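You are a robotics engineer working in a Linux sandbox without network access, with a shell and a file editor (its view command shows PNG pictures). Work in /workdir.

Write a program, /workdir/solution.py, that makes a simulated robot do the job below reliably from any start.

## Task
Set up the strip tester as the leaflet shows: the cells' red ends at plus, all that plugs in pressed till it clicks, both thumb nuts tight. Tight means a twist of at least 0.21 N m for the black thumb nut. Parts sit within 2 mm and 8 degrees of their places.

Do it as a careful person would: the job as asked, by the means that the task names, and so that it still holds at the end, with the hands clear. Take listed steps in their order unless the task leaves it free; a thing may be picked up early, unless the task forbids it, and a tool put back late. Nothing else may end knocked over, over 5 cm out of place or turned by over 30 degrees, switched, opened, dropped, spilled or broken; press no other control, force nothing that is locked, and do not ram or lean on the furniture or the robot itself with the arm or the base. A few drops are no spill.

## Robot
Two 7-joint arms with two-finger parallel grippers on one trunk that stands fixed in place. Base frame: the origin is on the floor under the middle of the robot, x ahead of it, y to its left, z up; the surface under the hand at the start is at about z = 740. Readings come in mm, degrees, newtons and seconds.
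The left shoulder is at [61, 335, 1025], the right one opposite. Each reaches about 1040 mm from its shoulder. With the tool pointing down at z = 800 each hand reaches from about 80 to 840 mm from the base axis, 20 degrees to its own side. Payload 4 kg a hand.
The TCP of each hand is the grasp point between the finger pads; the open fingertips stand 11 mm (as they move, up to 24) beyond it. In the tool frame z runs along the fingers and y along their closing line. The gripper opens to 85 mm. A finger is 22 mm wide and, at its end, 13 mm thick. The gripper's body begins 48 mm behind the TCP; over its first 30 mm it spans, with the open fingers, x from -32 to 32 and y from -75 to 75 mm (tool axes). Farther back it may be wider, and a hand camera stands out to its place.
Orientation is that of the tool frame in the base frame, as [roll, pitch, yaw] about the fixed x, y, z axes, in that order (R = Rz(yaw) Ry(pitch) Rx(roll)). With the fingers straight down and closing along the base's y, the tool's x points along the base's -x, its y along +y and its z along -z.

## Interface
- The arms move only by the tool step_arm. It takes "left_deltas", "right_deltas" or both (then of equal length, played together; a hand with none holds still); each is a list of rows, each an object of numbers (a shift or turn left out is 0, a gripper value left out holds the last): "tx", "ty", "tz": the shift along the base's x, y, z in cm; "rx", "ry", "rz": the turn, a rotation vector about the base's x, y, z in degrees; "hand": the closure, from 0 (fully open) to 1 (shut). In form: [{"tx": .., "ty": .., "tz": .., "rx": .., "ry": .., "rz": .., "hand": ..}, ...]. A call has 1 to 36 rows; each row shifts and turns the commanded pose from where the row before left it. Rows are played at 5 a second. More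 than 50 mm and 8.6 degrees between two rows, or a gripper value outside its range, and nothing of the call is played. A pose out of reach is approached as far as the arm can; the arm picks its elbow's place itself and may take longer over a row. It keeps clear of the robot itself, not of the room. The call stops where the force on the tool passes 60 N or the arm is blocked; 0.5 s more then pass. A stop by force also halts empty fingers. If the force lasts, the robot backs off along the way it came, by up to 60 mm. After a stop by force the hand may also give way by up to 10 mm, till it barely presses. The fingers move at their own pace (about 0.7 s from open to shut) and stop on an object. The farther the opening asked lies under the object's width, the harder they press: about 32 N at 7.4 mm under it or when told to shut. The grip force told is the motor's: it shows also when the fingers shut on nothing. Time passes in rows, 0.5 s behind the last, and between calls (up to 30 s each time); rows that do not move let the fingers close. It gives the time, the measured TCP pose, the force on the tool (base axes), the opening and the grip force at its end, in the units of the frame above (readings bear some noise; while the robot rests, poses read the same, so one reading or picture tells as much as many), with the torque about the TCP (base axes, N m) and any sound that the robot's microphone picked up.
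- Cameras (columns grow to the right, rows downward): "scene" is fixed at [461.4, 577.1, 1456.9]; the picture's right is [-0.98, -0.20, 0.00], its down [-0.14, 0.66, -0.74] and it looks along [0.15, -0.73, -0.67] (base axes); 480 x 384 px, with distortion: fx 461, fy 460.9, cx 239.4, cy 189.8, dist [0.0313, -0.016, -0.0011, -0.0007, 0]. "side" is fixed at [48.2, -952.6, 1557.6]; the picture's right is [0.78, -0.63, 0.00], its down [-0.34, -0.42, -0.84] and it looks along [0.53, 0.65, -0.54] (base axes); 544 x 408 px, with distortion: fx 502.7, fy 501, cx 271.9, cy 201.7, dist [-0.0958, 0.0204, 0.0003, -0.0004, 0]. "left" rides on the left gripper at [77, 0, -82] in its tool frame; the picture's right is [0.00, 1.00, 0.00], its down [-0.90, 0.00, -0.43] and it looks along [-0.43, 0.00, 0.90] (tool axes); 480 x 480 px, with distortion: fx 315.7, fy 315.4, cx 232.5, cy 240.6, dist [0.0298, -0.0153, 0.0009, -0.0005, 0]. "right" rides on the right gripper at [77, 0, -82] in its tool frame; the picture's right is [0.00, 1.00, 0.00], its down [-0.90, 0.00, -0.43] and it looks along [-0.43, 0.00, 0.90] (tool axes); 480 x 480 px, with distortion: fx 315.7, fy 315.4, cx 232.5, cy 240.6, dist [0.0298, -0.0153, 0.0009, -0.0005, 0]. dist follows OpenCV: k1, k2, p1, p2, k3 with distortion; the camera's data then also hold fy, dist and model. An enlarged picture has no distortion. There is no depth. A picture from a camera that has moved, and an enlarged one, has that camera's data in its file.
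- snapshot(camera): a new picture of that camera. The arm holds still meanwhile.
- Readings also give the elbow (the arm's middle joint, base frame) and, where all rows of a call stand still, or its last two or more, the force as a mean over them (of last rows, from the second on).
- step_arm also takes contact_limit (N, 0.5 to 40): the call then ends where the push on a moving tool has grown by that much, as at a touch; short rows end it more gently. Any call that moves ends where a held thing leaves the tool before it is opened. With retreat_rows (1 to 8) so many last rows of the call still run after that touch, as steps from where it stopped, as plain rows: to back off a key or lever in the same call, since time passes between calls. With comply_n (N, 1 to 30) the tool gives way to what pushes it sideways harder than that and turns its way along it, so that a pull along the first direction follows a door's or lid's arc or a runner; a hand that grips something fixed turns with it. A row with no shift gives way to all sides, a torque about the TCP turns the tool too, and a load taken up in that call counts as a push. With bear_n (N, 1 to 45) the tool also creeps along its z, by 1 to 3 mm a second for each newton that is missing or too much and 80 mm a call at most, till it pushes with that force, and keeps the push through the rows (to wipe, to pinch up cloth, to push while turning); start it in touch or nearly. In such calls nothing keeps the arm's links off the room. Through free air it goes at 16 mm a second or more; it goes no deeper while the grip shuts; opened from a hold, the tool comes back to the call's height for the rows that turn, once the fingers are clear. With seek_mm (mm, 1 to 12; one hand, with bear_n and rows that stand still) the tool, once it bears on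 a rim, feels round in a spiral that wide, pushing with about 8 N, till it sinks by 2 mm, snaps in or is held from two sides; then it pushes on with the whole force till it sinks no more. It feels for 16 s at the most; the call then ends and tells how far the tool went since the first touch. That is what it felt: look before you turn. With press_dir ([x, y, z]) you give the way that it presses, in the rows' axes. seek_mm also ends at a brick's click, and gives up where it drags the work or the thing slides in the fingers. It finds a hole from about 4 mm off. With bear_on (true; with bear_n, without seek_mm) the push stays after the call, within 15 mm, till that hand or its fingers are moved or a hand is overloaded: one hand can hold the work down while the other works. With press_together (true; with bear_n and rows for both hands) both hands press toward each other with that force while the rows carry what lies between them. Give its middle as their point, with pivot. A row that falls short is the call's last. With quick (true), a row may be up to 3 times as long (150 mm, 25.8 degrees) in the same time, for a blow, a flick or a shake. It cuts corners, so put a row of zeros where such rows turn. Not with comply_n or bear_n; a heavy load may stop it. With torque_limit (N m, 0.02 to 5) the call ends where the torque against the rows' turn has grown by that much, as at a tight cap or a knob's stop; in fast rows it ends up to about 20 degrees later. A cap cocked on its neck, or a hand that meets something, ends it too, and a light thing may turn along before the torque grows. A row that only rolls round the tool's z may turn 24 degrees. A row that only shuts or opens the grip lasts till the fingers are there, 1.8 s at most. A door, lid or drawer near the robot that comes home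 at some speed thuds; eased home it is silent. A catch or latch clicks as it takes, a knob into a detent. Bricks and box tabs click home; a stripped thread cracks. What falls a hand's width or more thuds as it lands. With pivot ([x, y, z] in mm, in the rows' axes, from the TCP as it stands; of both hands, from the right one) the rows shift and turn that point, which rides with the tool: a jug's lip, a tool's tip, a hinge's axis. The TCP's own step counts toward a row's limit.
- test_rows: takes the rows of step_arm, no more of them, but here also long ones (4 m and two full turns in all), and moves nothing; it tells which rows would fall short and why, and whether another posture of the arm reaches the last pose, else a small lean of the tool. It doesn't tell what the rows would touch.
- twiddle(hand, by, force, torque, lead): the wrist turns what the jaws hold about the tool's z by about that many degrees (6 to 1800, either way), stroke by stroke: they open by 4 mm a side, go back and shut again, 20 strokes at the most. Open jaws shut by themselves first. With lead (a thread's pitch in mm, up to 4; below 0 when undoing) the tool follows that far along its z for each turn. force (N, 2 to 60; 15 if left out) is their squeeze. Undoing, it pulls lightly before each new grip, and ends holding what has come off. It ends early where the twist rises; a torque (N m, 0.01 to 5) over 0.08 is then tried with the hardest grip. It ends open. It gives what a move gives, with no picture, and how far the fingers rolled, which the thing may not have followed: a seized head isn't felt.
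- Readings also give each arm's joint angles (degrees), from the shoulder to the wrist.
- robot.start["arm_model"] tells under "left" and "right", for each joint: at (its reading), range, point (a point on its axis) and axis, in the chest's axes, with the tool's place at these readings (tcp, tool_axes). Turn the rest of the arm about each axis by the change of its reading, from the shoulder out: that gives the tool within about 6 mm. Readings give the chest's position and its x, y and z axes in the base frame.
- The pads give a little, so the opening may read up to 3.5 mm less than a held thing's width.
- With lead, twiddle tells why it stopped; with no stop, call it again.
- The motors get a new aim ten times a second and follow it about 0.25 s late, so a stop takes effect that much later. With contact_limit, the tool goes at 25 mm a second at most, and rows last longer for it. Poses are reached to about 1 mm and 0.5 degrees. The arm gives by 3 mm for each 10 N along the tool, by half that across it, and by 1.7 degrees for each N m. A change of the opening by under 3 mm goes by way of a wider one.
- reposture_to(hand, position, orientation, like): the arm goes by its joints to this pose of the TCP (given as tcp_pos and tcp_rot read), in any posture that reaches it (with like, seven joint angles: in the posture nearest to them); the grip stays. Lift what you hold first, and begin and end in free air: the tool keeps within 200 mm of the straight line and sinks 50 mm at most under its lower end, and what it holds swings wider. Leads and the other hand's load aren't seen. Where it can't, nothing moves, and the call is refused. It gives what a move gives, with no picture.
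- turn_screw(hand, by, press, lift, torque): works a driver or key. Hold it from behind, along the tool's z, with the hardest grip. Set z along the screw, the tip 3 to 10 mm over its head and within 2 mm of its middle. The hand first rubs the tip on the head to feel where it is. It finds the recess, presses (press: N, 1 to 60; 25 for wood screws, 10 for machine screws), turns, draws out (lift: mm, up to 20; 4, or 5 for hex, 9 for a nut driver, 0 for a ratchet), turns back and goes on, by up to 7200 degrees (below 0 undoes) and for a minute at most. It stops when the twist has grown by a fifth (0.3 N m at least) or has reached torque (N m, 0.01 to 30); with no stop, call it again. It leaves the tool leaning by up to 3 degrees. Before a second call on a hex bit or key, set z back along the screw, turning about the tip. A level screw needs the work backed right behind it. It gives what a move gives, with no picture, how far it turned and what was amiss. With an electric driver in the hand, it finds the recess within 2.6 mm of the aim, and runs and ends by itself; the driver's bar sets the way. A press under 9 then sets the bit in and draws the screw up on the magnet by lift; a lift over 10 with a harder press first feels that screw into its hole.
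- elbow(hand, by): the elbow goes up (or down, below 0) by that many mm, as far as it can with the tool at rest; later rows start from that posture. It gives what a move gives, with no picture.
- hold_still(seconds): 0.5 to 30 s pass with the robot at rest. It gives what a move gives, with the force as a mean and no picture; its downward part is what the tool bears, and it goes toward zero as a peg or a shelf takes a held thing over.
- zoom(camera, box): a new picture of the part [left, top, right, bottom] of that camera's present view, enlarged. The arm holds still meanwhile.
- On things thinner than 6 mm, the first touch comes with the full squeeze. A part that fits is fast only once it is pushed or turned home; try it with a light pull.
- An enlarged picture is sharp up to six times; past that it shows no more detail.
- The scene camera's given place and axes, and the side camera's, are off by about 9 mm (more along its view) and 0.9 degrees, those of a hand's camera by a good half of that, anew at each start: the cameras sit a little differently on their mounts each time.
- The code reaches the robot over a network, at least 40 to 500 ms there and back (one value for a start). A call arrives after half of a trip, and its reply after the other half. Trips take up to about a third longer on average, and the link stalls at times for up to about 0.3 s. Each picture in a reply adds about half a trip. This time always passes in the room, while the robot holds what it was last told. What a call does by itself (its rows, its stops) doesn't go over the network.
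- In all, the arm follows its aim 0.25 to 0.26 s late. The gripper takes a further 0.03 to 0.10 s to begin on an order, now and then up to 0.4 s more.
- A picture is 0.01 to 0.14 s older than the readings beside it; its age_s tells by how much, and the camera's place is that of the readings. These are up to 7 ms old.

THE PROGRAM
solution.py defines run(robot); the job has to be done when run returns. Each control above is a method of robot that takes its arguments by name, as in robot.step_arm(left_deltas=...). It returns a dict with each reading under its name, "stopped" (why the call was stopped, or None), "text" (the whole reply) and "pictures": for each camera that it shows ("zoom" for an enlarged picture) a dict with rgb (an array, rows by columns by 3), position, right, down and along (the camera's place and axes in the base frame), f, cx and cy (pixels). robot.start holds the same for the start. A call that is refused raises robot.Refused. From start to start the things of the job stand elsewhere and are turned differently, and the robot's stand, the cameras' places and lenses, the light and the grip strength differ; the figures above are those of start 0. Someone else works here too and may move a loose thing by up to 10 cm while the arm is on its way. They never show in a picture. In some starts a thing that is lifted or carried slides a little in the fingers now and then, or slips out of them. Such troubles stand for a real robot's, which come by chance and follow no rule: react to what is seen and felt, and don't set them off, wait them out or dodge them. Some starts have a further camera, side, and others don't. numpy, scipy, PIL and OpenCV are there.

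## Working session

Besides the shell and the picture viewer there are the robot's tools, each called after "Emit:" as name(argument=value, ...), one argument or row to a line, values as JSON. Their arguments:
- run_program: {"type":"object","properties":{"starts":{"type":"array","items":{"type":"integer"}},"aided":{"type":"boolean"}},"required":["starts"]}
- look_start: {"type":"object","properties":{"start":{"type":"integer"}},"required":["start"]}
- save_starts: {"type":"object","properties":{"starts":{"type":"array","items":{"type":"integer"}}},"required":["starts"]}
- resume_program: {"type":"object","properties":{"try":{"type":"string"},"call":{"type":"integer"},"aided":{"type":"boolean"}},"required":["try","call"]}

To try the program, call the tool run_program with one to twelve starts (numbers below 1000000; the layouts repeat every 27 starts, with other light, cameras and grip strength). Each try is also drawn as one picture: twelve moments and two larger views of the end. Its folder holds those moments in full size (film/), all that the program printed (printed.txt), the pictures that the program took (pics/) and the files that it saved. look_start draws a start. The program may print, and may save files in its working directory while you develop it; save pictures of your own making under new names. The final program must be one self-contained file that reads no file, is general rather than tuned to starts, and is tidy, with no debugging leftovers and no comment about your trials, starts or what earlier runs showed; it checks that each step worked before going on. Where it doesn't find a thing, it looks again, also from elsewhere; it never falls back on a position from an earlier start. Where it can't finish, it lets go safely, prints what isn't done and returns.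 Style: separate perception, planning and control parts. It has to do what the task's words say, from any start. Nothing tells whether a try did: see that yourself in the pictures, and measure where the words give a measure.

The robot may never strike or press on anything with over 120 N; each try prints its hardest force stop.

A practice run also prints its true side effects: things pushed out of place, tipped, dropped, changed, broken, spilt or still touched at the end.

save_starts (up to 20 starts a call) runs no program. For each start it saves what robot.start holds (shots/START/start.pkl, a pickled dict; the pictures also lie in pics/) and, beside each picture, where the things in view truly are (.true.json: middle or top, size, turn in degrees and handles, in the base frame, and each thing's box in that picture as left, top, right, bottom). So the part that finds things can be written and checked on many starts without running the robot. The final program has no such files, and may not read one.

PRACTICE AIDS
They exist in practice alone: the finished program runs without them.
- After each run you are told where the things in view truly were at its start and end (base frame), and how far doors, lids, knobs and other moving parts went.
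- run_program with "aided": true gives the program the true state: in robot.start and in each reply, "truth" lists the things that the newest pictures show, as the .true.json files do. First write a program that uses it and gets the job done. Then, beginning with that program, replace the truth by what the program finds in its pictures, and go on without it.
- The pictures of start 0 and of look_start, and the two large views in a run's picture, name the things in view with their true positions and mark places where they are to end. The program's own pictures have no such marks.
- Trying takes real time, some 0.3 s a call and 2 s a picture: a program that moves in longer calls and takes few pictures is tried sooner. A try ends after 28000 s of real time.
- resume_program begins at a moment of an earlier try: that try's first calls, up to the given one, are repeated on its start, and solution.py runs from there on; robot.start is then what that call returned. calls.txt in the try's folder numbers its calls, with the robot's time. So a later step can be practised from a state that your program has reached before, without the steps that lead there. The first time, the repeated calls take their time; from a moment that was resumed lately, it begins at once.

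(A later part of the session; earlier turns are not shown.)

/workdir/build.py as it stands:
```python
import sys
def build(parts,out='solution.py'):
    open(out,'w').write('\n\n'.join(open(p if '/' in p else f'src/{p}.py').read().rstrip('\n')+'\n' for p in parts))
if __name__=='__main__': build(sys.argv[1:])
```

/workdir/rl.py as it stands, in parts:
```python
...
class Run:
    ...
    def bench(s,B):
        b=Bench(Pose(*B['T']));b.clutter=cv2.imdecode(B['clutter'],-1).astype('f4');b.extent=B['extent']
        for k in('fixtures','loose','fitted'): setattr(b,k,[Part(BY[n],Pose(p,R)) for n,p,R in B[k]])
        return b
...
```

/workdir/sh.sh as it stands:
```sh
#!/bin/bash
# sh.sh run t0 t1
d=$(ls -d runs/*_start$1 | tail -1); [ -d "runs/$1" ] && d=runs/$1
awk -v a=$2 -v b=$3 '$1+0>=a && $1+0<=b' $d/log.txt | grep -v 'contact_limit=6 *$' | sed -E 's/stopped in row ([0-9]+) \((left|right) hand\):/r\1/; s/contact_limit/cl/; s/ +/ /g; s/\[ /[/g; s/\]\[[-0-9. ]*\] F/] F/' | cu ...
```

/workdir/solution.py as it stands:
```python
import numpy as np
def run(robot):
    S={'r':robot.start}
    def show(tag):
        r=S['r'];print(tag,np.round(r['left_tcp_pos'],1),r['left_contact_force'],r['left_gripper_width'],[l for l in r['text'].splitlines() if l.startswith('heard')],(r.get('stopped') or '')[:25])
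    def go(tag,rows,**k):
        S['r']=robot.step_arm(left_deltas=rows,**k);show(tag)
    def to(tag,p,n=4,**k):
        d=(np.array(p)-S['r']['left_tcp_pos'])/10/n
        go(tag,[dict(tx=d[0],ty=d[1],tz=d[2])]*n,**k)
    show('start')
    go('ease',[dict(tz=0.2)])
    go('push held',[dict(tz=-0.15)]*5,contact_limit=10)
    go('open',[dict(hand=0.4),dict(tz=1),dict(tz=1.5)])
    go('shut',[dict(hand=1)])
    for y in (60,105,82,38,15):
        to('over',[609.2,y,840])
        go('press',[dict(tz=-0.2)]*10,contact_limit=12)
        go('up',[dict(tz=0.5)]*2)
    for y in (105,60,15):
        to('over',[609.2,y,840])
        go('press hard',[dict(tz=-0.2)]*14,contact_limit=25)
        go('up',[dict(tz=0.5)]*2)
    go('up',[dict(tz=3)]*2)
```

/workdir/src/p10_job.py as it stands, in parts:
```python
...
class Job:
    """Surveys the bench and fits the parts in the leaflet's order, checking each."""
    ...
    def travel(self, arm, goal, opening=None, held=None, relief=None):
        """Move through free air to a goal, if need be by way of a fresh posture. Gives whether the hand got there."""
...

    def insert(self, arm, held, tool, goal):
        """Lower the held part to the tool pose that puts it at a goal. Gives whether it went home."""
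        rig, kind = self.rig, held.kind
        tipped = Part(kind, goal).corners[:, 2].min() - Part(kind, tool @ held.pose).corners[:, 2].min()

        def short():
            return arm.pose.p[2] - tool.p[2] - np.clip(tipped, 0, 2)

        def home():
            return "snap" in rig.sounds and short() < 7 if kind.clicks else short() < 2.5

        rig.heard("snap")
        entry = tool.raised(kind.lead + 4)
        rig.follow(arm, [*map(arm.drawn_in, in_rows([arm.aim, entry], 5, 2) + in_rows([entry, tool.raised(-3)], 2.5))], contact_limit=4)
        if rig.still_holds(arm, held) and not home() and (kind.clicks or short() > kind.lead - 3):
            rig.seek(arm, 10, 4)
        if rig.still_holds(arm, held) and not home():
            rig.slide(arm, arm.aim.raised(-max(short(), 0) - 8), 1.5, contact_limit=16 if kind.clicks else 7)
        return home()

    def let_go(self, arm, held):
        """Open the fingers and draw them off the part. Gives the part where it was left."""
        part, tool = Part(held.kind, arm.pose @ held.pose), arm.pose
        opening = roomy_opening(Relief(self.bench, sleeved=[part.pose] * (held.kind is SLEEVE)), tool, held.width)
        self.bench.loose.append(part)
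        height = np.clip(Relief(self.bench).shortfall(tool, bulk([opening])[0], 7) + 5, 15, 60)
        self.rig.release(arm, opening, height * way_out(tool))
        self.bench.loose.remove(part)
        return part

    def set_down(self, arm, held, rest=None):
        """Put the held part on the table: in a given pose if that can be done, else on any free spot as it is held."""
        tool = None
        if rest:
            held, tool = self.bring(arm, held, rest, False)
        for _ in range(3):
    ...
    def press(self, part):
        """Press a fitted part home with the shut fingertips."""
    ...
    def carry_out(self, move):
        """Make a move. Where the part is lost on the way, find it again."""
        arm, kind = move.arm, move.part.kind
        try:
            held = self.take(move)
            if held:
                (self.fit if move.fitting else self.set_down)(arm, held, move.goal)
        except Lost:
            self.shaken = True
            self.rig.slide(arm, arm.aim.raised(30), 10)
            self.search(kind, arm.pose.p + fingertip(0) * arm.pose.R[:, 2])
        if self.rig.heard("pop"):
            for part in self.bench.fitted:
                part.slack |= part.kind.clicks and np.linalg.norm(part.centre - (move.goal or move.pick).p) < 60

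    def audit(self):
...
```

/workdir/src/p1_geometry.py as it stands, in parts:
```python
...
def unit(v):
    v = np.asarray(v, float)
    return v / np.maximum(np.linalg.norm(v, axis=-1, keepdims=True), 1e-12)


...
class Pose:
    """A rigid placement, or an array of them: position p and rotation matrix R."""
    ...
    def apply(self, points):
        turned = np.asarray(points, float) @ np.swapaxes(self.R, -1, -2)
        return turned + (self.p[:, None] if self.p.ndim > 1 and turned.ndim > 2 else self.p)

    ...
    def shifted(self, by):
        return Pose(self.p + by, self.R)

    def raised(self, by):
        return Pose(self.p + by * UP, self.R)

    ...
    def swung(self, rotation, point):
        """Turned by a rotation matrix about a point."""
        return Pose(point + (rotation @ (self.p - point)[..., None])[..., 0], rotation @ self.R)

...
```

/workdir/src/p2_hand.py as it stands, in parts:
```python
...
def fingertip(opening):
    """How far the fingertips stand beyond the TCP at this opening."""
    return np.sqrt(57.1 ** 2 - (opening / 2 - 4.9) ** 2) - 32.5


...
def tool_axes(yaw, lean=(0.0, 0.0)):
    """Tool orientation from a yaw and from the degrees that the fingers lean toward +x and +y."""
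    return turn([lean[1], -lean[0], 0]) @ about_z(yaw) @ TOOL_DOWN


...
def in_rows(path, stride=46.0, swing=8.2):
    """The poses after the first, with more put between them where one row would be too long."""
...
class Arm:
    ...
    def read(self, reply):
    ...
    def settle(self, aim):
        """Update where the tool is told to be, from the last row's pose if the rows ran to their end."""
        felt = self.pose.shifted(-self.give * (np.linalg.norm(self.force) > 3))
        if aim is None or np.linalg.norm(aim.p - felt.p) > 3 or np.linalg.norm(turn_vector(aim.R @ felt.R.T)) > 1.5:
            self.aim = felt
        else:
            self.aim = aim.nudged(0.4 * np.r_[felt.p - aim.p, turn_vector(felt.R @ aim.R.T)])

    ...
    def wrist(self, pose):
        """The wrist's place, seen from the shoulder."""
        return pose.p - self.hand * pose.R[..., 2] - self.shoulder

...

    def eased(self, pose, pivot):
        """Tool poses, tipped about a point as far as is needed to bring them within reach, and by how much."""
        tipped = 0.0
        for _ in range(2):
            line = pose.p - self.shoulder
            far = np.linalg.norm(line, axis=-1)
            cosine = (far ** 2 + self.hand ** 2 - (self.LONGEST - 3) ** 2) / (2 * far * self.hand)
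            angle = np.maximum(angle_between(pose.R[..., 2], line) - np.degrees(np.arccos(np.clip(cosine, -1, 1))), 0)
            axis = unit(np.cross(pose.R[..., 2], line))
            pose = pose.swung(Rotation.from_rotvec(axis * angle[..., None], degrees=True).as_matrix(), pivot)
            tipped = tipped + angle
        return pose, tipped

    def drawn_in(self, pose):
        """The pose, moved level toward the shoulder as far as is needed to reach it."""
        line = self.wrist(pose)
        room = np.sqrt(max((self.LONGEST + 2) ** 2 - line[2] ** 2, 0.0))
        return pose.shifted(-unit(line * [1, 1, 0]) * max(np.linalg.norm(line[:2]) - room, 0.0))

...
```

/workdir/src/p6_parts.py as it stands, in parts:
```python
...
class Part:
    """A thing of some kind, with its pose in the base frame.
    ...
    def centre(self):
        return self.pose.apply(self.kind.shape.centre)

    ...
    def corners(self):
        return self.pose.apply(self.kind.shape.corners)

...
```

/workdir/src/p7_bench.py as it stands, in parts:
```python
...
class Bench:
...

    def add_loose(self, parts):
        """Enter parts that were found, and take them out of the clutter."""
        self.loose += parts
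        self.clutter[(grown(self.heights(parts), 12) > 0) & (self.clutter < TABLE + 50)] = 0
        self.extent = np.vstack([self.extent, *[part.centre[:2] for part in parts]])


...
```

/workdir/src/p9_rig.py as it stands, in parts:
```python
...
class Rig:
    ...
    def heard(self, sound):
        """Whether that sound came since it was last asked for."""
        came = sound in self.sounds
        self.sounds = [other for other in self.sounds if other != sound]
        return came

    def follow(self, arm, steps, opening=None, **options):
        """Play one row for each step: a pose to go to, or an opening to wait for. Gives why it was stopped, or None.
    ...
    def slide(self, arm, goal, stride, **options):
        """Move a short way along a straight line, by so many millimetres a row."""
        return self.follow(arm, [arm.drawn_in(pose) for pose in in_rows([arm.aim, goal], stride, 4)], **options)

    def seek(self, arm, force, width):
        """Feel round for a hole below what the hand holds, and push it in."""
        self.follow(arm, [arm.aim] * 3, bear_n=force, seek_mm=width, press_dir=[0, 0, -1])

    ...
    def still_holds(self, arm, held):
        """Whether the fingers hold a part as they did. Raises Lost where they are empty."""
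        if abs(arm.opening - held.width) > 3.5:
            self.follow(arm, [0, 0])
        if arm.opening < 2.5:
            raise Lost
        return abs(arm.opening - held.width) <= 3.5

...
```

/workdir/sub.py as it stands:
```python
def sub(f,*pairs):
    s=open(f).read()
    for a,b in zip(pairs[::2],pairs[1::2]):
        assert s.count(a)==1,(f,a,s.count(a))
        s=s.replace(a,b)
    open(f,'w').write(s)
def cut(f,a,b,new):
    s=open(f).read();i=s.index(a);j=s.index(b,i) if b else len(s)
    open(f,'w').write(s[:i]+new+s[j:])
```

```bash
cd /workdir && export OMP_NUM_THREADS=1 OPENBLAS_NUM_THREADS=1 && python3 - <<'E'
exec(open('sub.py').read())
cut('src/p2_hand.py','    def eased(','    def drawn_in(','''    def eased(self, pose, pivot):
        """Tool poses, tipped about a level axis through a point as far as is needed to reach them, and by how much."""
        tipped = 0.0
        for _ in range(3):
            line = self.wrist(pose)
            axis = unit(np.cross(line, UP))
            gain = -(np.cross(axis, line + self.shoulder - pivot) * unit(line)).sum(-1)
            angle = np.degrees(np.maximum(np.linalg.norm(line, axis=-1) - (self.LONGEST - 3), 0) / np.maximum(gain, 100))
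            pose = pose.swung(Rotation.from_rotvec(axis * angle[..., None], degrees=True).as_matrix(), pivot)
            tipped = tipped + angle
        return pose, tipped

''')
cut('src/p10_job.py','    def insert(self','    def let_go(','''    def insert(self, arm, held, tool, goal):
        """Lower the held part to the tool pose that puts it at a goal. Gives whether it went home."""
        rig, kind = self.rig, held.kind
        tipped = Part(kind, goal).corners[:, 2].min() - Part(kind, tool @ held.pose).corners[:, 2].min()

        def short():
            return arm.pose.p[2] - tool.p[2] - np.clip(tipped, 0, 2)

        def home():
            return "snap" in rig.sounds and short() < 7 if kind.clicks else short() < 2.5

        def lower(aside=0.0):
            """From just over the rim, make up for the arm's error and come down till something is touched."""
            arm.settle(None)
            line = tool.shifted(aside * self.bench.tester.pose.R[:, 0])
            way = [arm.aim, line.raised(kind.lead + 3), line.raised(-3)]
            rig.follow(arm, [arm.drawn_in(pose) for pose in in_rows(way, 2.5, 2)], contact_limit=4)

        rig.heard("snap")
        rig.slide(arm, tool.raised(kind.lead + 4), 4, contact_limit=4)
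        lower()
        if kind is STRIP:
            # Rubbing round on the pins would work the blocks loose, so the strip is lifted for each new try.
            for aside in (1.3, -1.3, 0.0):
                if rig.still_holds(arm, held) and short() > 1.6:
                    lower(aside)
        elif rig.still_holds(arm, held) and not home() and (kind.clicks or short() > kind.lead - 3):
            rig.seek(arm, 10, 4)
        if rig.still_holds(arm, held) and not home():
            rig.slide(arm, arm.aim.raised(-max(short(), 0) - 8), 1.5, contact_limit=16 if kind.clicks else 7)
        if kind is CELL and home():
            rig.slide(arm, arm.aim.raised(-max(short(), 0) - 4), 1, contact_limit=8)
        return home()

''')
sub('src/p10_job.py','''        if self.rig.heard("pop"):
            for part in self.bench.fitted:
                part.slack |= part.kind.clicks and np.linalg.norm(part.centre - (move.goal or move.pick).p) < 60
''','''        if self.rig.heard("pop"):
            self.bench.loosen((move.goal or move.pick).p)
''')
sub('src/p7_bench.py','''    def add_loose(self''','''    def loosen(self, point):
        """Note that a plugged part near a point has come unlatched. The strip has to come off blocks that need a press."""
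        for part in self.fitted:
            part.slack |= part.kind.clicks and np.linalg.norm(part.centre - point) < 60
        if any(part.kind is BLOCK and part.slack for part in self.fitted) and all(part.kind is not PLATE for part in self.fitted):
            self.loose += [part for part in self.fitted if part.kind is STRIP]
            self.fitted = [part for part in self.fitted if part.kind is not STRIP]

    def add_loose(self''')
open('src/x_pop.py','w').write('''_adv=Job.advance
def advance(self):
    b,rig=self.bench,self.rig;n=len(b.fitted)
    if n in(3,6) and n not in D.__dict__.setdefault('done',[]) if False else (n in(3,6) and n not in DONE):
        DONE.append(n);part=sorted(b.fitted,key=lambda p:p.centre[1])[1];arm=self.busy
        tool=Pose(part.centre+[-32,0,0],tool_axes(arm.side*90));tool.p[2]=DECK+14+fingertip(0)
        self.travel(arm,tool.raised(30),0.1);rig.slide(arm,tool,5,contact_limit=4)
        for lim in(3,6,10,15):
            rig.slide(arm,tool.shifted([22,0,0]),1.5,contact_limit=lim);rig.slide(arm,tool,4)
            if 'pop' in rig.sounds:break
        rig.slide(arm,tool.raised(30),8)
        if rig.heard('pop'):b.loosen(part.centre)
        return
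    if n==9 and n not in DONE:
        DONE.append(n);b.loosen(b.tester.pose.apply([RAIL_X,0,26]));return
    return _adv(self)
DONE=[]
Job.advance=advance
'''.replace("n in(3,6) and n not in D.__dict__.setdefault('done',[]) if False else (n in(3,6) and n not in DONE)","n in(3,6) and n not in DONE"))
E
sed -n 130,165p src/p6_parts.py; ./mk.sh x_debug && (python3 t_plan.py 0 > /tmp/a.txt 2>&1 & python3 t_plan.py 2 1 > /tmp/b.txt 2>&1; wait; cat /tmp/a.txt /tmp/b.txt)
```

```text
    """A thing of some kind, with its pose in the base frame.

    examined tells that it was seen closely from several sides, and slack that it has yet to be pressed or tightened.
    """

    def __init__(self, kind, pose, score=1.0):
        self.kind, self.pose, self.score = kind, pose, score
        self.examined = self.slack = False

    @property
    def centre(self):
        return self.pose.apply(self.kind.shape.centre)

    @property
    def corners(self):
        return self.pose.apply(self.kind.shape.corners)

    def tops(self):
        """Points on its upper surface, one over each whole millimetre of x and y."""
        points = []
        for solid in self.kind.shape.solids:
            corners = self.pose.apply(solid.corners)
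            x, y = np.meshgrid(*[np.arange(int(c.min()) - 2, c.max() + 2) for c in corners.T[:2]])
            points.append(np.c_[x.ravel(), y.ravel(), solid.top(self.pose, x, y).ravel()])
        return np.vstack(points).astype(np.float32)

    @property
    def placed(self):
        return self.kind.shape, self.pose

    def sits_at(self, place, distance, angle):
        """Whether it is within a distance and an angle of a pose, or of one that is alike."""
        return (np.linalg.norm(self.centre - place.apply(self.kind.shape.centre)) < distance
                and min(Pose(R=R).gap(Pose(R=place.R))[1] for R in self.pose.R @ self.kind.turns.R) < angle + 8 * (len(self.kind.turns.p) > 2))

layout 0 [775. -90.]: bloL5.4/30°w18 [put14 q2.0 tip6 lean41]bloR19.1/40°w30 [put13 q2.0 tip6 lean41]bloR17.6/40°w30 [put13 q2.0 tip6 lean31]bloR16.1/30°w30 [put16 q1.6 tip7 lean22]bloR18.3/20°w30 [put0 q0.1 tip0 lean0]bloL*20.3/0°w18 [put12 q2.2 tip6 lean31]bloR15.1/30°w30 [put0 q0.0 tip0 lean20]stoL*17.5/20°w19 [put10 q0.1 tip6 lean31]stoR11.5/30°w48 [put20 q0.7 tip8 lean33]stoR22.2/30°w48 [put0 q0.4 tip0 lean0]strR*24.3/6°w34 [put16 q1.9 tip6 lean41]strR18.6/40°w34 sleR2.1/20°w17 [put33 q0.2 tip4 lean32]sleR9.4/30°w17 [put15 q0.4 tip7 lean31]plaR16.0/30°w48 nutR0.8/20°w28 nutR1.4/30°w28 celR3.0/10°w14 celR5.2/0°w14 fusR0.6/10°w24 relR0.9/10°w28 lamR0.7/0°w20 lamR1.0/0°w20 186 s
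layout 2 [726. -40.]: bloL3.3/20°w18 bloL5.1/30°w30 bloR5.3/20°w30 bloR4.5/20°w30 bloR4.2/10°w30 bloR4.0/20°w30 stoL3.4/20°w48 stoL5.1/50°w48 FETCH sample strip 23.9 [put0 q1.4 tip0 lean0]strL*12.4/0°w34 strR4.6/30°w34 sleR0.9/10°w17 sleL4.3/40°w17 plaR3.2/30°w48 nutR0.7/10°w28 nutR1.3/20°w28 celR2.0/10°w14 celR3.7/4°w14 fusR1.1/10°w24 relR0.2/0°w28 lamR0.8/0°w20 lamR0.6/0°w20 137 s
layout 1 [725. 110.]: bloL3.7/20°w30 bloL3.9/10°w30 bloL3.4/10°w30 bloL3.3/10°w30 bloL3.5/10°w30 bloL4.9/20°w30 stoL1.2/10°w48 stoL3.4/20°w48 strL3.2/20°w34 sleL0.7/10°w17 sleR2.7/30°w17 plaL3.3/20°w48 nutR1.6/20°w28 [put1 q2.0 tip0 lean40]nutR71.4/40°w28 celL5.3/24°w14 celL4.8/15°w14 fusL1.2/0°w24 relR1.5/20°w28 lamL1.3/0°w20 lamL1.1/10°w20 60 s
```

```bash
cd /workdir && ./sh.sh 180 365 660 190 | grep -v "\. travel" | head -80; grep -B3 -A2 pop runs/020_start162/log.txt | cut -c1-200
```

```text
 365.6 ~ sight end stop v41 s0.98 c1.00 [-0.5 -0.8 -0.0][0.0 -0.0 -0.2]
 365.6 plan#8 24.1s
 365.6 TAKE <move 24.3 L <sample strip [513.8 14.5 745.1] t11 h-88 s0.77> pick [516.2 -54.0 764.5] y-88 l[0 0] w34 to None STAGE>
 397.2 ~ sight sample strip v42 s0.83 c1.00 [0.5 -0.3 -0.0][0.0 0.0 -0.0]
 402.2 . slide L 5 [517.0 -53.3 763.6] y-88 l[0 0] e [0.3 1.0 -0.9] 0.2 F [0.2 -0.2 -0.3] T [-1 -1 1] w52.5/0 sw37 cl=5 
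 404.0 . take L 1 [517.0 -53.6 763.8] y-88 l[0 0] e [0.2 0.3 -0.4] 0.3 F [1.2 0.2 0.1] T [2 -1 -3] w33.0/35 sw38 
 405.6 . slide L 3 [518.0 -54.2 769.4] y-88 l[0 0] e [1.1 -0.4 -0.6] 0.2 F [-0.6 0.2 0.0] T [1 -2 2] w33.0/34 sw37 cl=12 
 407.2 . slide L 3 [517.0 -53.4 791.2] y-88 l[0 0] e [-0.3 0.5 -0.6] 0.1 F [1.4 0.2 -0.1] T [-1 1 0] w33.0/35 sw38 
 407.2 take -> <sample strip [67.8 -1.0 18.7] t168 h180 s0.83>
 407.2 SET_DOWN L <sample strip [67.8 -1.0 18.7] t168 h180 s0.83> None
 416.7 . slide L 17 [577.5 298.3 763.7] y-88 l[0 0] e [-0.2 2.1 9.2] 0.0 F [-0.1 -0.3 0.1] T [-1 2 -2] w33.0/34 sw33 cl=3 STOP:r16 TOUCH
 419.0 . release L 4 [578.8 298.3 782.6] y-88 l[0 0] e [1.4 0.0 -0.1] 0.0 F [0.1 0.2 0.3] T [1 -3 0] w51.5/0 sw34 
 419.0 EXAMINE <sample strip [574.8 366.1 745.0] t11 h-88 s1.00> 35
 435.2 hunt#0 v43+4 r35 18s <sample strip [575.0 365.9 742.7] t0 h-88 s0.86> <sample strip [575.0 365.9 742.7] t0 h-88 s0.86> <sample strip [575.0 367.0 742.7] t0 h-88 s0.85>
 435.2 examine -> True
 435.2 plan#9 1.5s
 435.2 TAKE <move 2.4 L <sample strip [575.0 365.9 742.7] t0 h-88 s0.86> pick [575.0 365.9 765.5] y-88 l[0 0] w34 to [658.9 109.4 800.0] fit>
 459.4 ~ sight sample strip v47 s0.91 c1.00 [0.1 0.8 -0.0][0.0 0.0 0.0]
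 464.4 . slide L 6 [576.3 366.0 765.3] y-88 l[0 0] e [1.2 -0.7 -0.2] 0.2 F [-0.3 0.2 -0.2] T [2 0 0] w52.5/0 sw37 cl=5 
 466.4 . take L 1 [576.3 365.8 765.8] y-88 l[0 0] e [0.7 -0.6 0.4] 0.5 F [-0.4 0.7 -0.2] T [0 5 -2] w0.0/22 sw36 
 468.8 . release L 5 [574.3 367.0 789.5] y-88 l[0 0] e [-1.1 0.0 -1.0] 0.3 F [-0.3 0.0 0.7] T [-2 -2 2] w52.2/0 sw36 
 468.8 SEARCH sample strip [575.1 366.7 742.7]
 468.8 SCAN [575.1 366.7 760.0]
 485.5 hunt#1 v48+4 r160 34s <sample strip [660.9 340.9 742.7] t0 h-86 s0.78> <sample strip [660.9 340.9 742.7] t0 h-86 s0.78> <sample strip [660.9 340.9 742.7] t0 h-86 s0.78>
 485.5 EXAMINE <sample strip [660.9 340.9 742.7] t0 h-86 s0.78>
 530.4 hunt#2 v52+4 r12 16s <sample strip [661.0 341.8 742.3] t1 h-86 s0.85> <sample strip [661.0 341.8 742.7] t0 h-87 s0.84> <sample strip [661.0 341.8 742.7] t0 h-87 s0.84>
 530.4 examine -> True
 530.4 take -> None
 530.4 plan#10 1.6s
 530.4 TAKE <move 6.9 L <sample strip [661.0 341.8 742.3] t1 h-86 s0.85> pick [662.2 332.0 766.1] y94 l[-1 0] w34 to [658.9 109.4 800.0] fit>
 550.8 ~ sight sample strip v56 s0.91 c1.00 [0.1 -0.0 0.0][0.0 -0.0 -0.0]
 555.8 . slide L 5 [660.8 333.0 766.5] y93 l[-2 0] e [-1.5 1.0 0.4] 0.2 F [-0.2 0.9 0.3] T [1 0 -1] w52.5/0 sw11 cl=5 
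 557.0 . slide L 1 [661.1 331.8 767.7] y93 l[-1 0] e [-1.2 -0.2 1.6] 0.2 F [-0.4 -0.7 0.3] T [-1 -1 -1] w52.5/0 sw12 cl=5 
 558.7 . take L 1 [661.3 332.2 769.7] y93 l[-1 0] e [-0.5 0.3 3.0] 0.1 F [-0.1 0.0 3.8] T [-1 1 -2] w0.2/25 sw12 
 561.3 . release L 5 [660.6 332.3 792.5] y93 l[-1 0] e [-2.2 0.5 0.7] 0.2 F [-0.1 -0.4 0.3] T [2 -2 -1] w51.9/0 sw12 
 561.3 SEARCH sample strip [661.1 341.8 742.3]
 561.3 SCAN [661.1 341.8 760.0]
 576.0 hunt#3 v57+4 r160 36s <sample strip [641.2 340.9 742.3] t2 h-88 s0.67> <sample strip [641.2 340.9 742.3] t2 h-88 s0.67> <sample strip [641.2 340.9 742.3] t2 h-88 s0.67>
 576.0 EXAMINE <sample strip [641.2 340.9 742.3] t2 h-88 s0.67>
 620.6 hunt#4 v61+4 r12 17s <sample strip [640.9 341.5 742.7] t0 h-88 s0.83> <sample strip [640.9 341.5 742.7] t0 h-88 s0.83> <sample strip [640.9 341.5 742.7] t0 h-88 s0.83>
 620.6 examine -> True
 620.6 take -> None
 620.6 plan#11 7.2s
 620.6 TAKE <move 13.5 L <sample strip [640.9 341.5 742.7] t0 h-88 s0.83> pick [641.2 331.5 765.5] y92 l[0 0] w34 to [658.9 109.4 800.0] fit>
 648.0 ~ sight sample strip v65 s0.85 c1.00 [0.6 -0.2 -0.0][-0.0 0.0 0.0]
 653.1 . slide L 6 [642.0 331.6 765.1] y92 l[0 0] e [0.2 0.3 -0.4] 0.2 F [-0.8 0.2 -1.1] T [1 -4 5] w51.8/0 sw5 cl=5 
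 654.6 . take L 1 [642.5 331.7 765.8] y92 l[0 0] e [0.6 0.3 0.5] 0.1 F [-0.1 -0.7 -0.1] T [1 0 0] w34.2/35 sw5 
 656.3 . slide L 3 [642.0 331.7 770.7] y92 l[0 0] e [-0.1 0.2 -0.8] 0.1 F [0.5 -0.5 -0.7] T [-2 -2 -2] w34.2/35 sw5 cl=12 
 658.0 . slide L 3 [641.7 330.3 792.5] y92 l[0 0] e [-0.4 -1.3 -0.7] 0.1 F [0.9 1.0 0.5] T [-1 -1 4] w34.2/35 sw4 
 658.0 take -> <sample strip [-9.6 0.6 23.1] t180 h0 s0.85>
 658.0 FIT L <sample strip [-9.6 0.6 23.1] t180 h0 s0.85> [658.9 109.4 800.0]
 666.6  ~ inhand end stop v61 s0.98 [ 0.5 -0.1  0.9][-0.2 -0.3 -0.1]
 666.6  INSERT R <end stop [-2.8 -0.1 21.8] t130 h0 s0.98> [806.1 -35.4 805.9] [809.0 -20.3 774.0]
 669.7   . insert R 13 [805.3 -34.3 816.6] y-93 l[ 6 50] e [-0.8  1.1 13.7] 0.2 F [0.3 0.1 0.8] T [ 2  1 -1] w48.1/31 sw63 contact_limit=4 STOP:stopped in row 10 (right hand): TOUCH
 677.6   . seek R 3 [806.5 -36.5 807.5] y-90 l[ 3 51] e [ 1.2 -2.2 -9.1] 3.2 F [1.3 0.6 1.0] T [ 2  2 -3] w48.1/31 sw70 bear_n=10 seek_mm=4 STOP:stopped in row 3 (right hand): it sank and bears again,
 677.6  insert -> True
 679.6  . release R 5 [801.4 -36.8 835.7] y-90 l[ 4 51] e [ 0.1 -0.1  0.1] 0.1 F [ 1.0  0.1 -0.3] T [-2  1  1] w66.3/0 sw64 
```

```bash
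cd /workdir && ls && wc -l src/*.py solution.py && cat mk.sh && cat src/x_pop.py
```

```text
build.py
cal
dev.py
ev.sh
exlib.py
lg.py
ll.sh
mk.sh
montage.py
pics
rl.py
runs
sf.py
sh.sh
shots
solution.py
src
src_old1
src_old2
src_old3
src_old4
start0
sub.py
t1.py
t2.py
t_ba.py
t_bench.py
t_c1.py
t_c2.py
t_cal.py
t_cal2.py
t_cal3.py
t_d1.py
t_d2.py
t_det.py
t_det2.py
t_dims.py
t_fetch.py
t_find.py
t_fit.py
t_fit2.py
t_grip.py
t_h2.py
t_hard.py
t_hb.py
t_hunt.py
t_ih.py
t_joint.py
t_kin.py
t_l.py
t_m1.py
t_m2.py
t_m3.py
t_m4.py
t_m5.py
t_mos.py
t_one.py
t_or.py
t_plan.py
t_post.py
t_route.py
t_s1.py
t_st.py
t_strip.py
t_strip2.py
t_x.py
tester.json
truths.py
v
v0.pkl
    11 src/p0_head.py
   470 src/p10_job.py
   218 src/p1_geometry.py
   208 src/p2_hand.py
   190 src/p3_kit.py
   196 src/p4_vision.py
   105 src/p5_tester.py
   252 src/p6_parts.py
   187 src/p6b_hunt.py
   121 src/p7_bench.py
   296 src/p8_plan.py
   160 src/p8b_route.py
   110 src/p9_rig.py
    79 src/x_debug.py
    18 src/x_drop.py
    40 src/x_e1.py
    89 src/x_lib.py
     1 src/x_model.py
    18 src/x_pop.py
    35 src/x_survey.py
    17 src/x_t1.py
  2627 solution.py
  5448 total
#!/bin/bash
cd /workdir; python3 build.py p0_head p1_geometry p2_hand p3_kit p4_vision p5_tester p6_parts p6b_hunt p7_bench p8_plan p8b_route p9_rig p10_job "$@" && python3 -c "import solution" && (python3 -m pyflakes solution.py 2>/dev/null | grep -v redefinition; true)
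_adv=Job.advance
def advance(self):
    b,rig=self.bench,self.rig;n=len(b.fitted)
    if n in(3,6) and n not in DONE:
        DONE.append(n);part=sorted(b.fitted,key=lambda p:p.centre[1])[1];arm=self.busy
        tool=Pose(part.centre+[-32,0,0],tool_axes(arm.side*90));tool.p[2]=DECK+14+fingertip(0)
        self.travel(arm,tool.raised(30),0.1);rig.slide(arm,tool,5,contact_limit=4)
        for lim in(3,6,10,15):
            rig.slide(arm,tool.shifted([22,0,0]),1.5,contact_limit=lim);rig.slide(arm,tool,4)
            if 'pop' in rig.sounds:break
        rig.slide(arm,tool.raised(30),8)
        if rig.heard('pop'):b.loosen(part.centre)
        return
    if n==9 and n not in DONE:
        DONE.append(n);b.loosen(b.tester.pose.apply([RAIL_X,0,26]));return
    return _adv(self)
DONE=[]
Job.advance=advance
```

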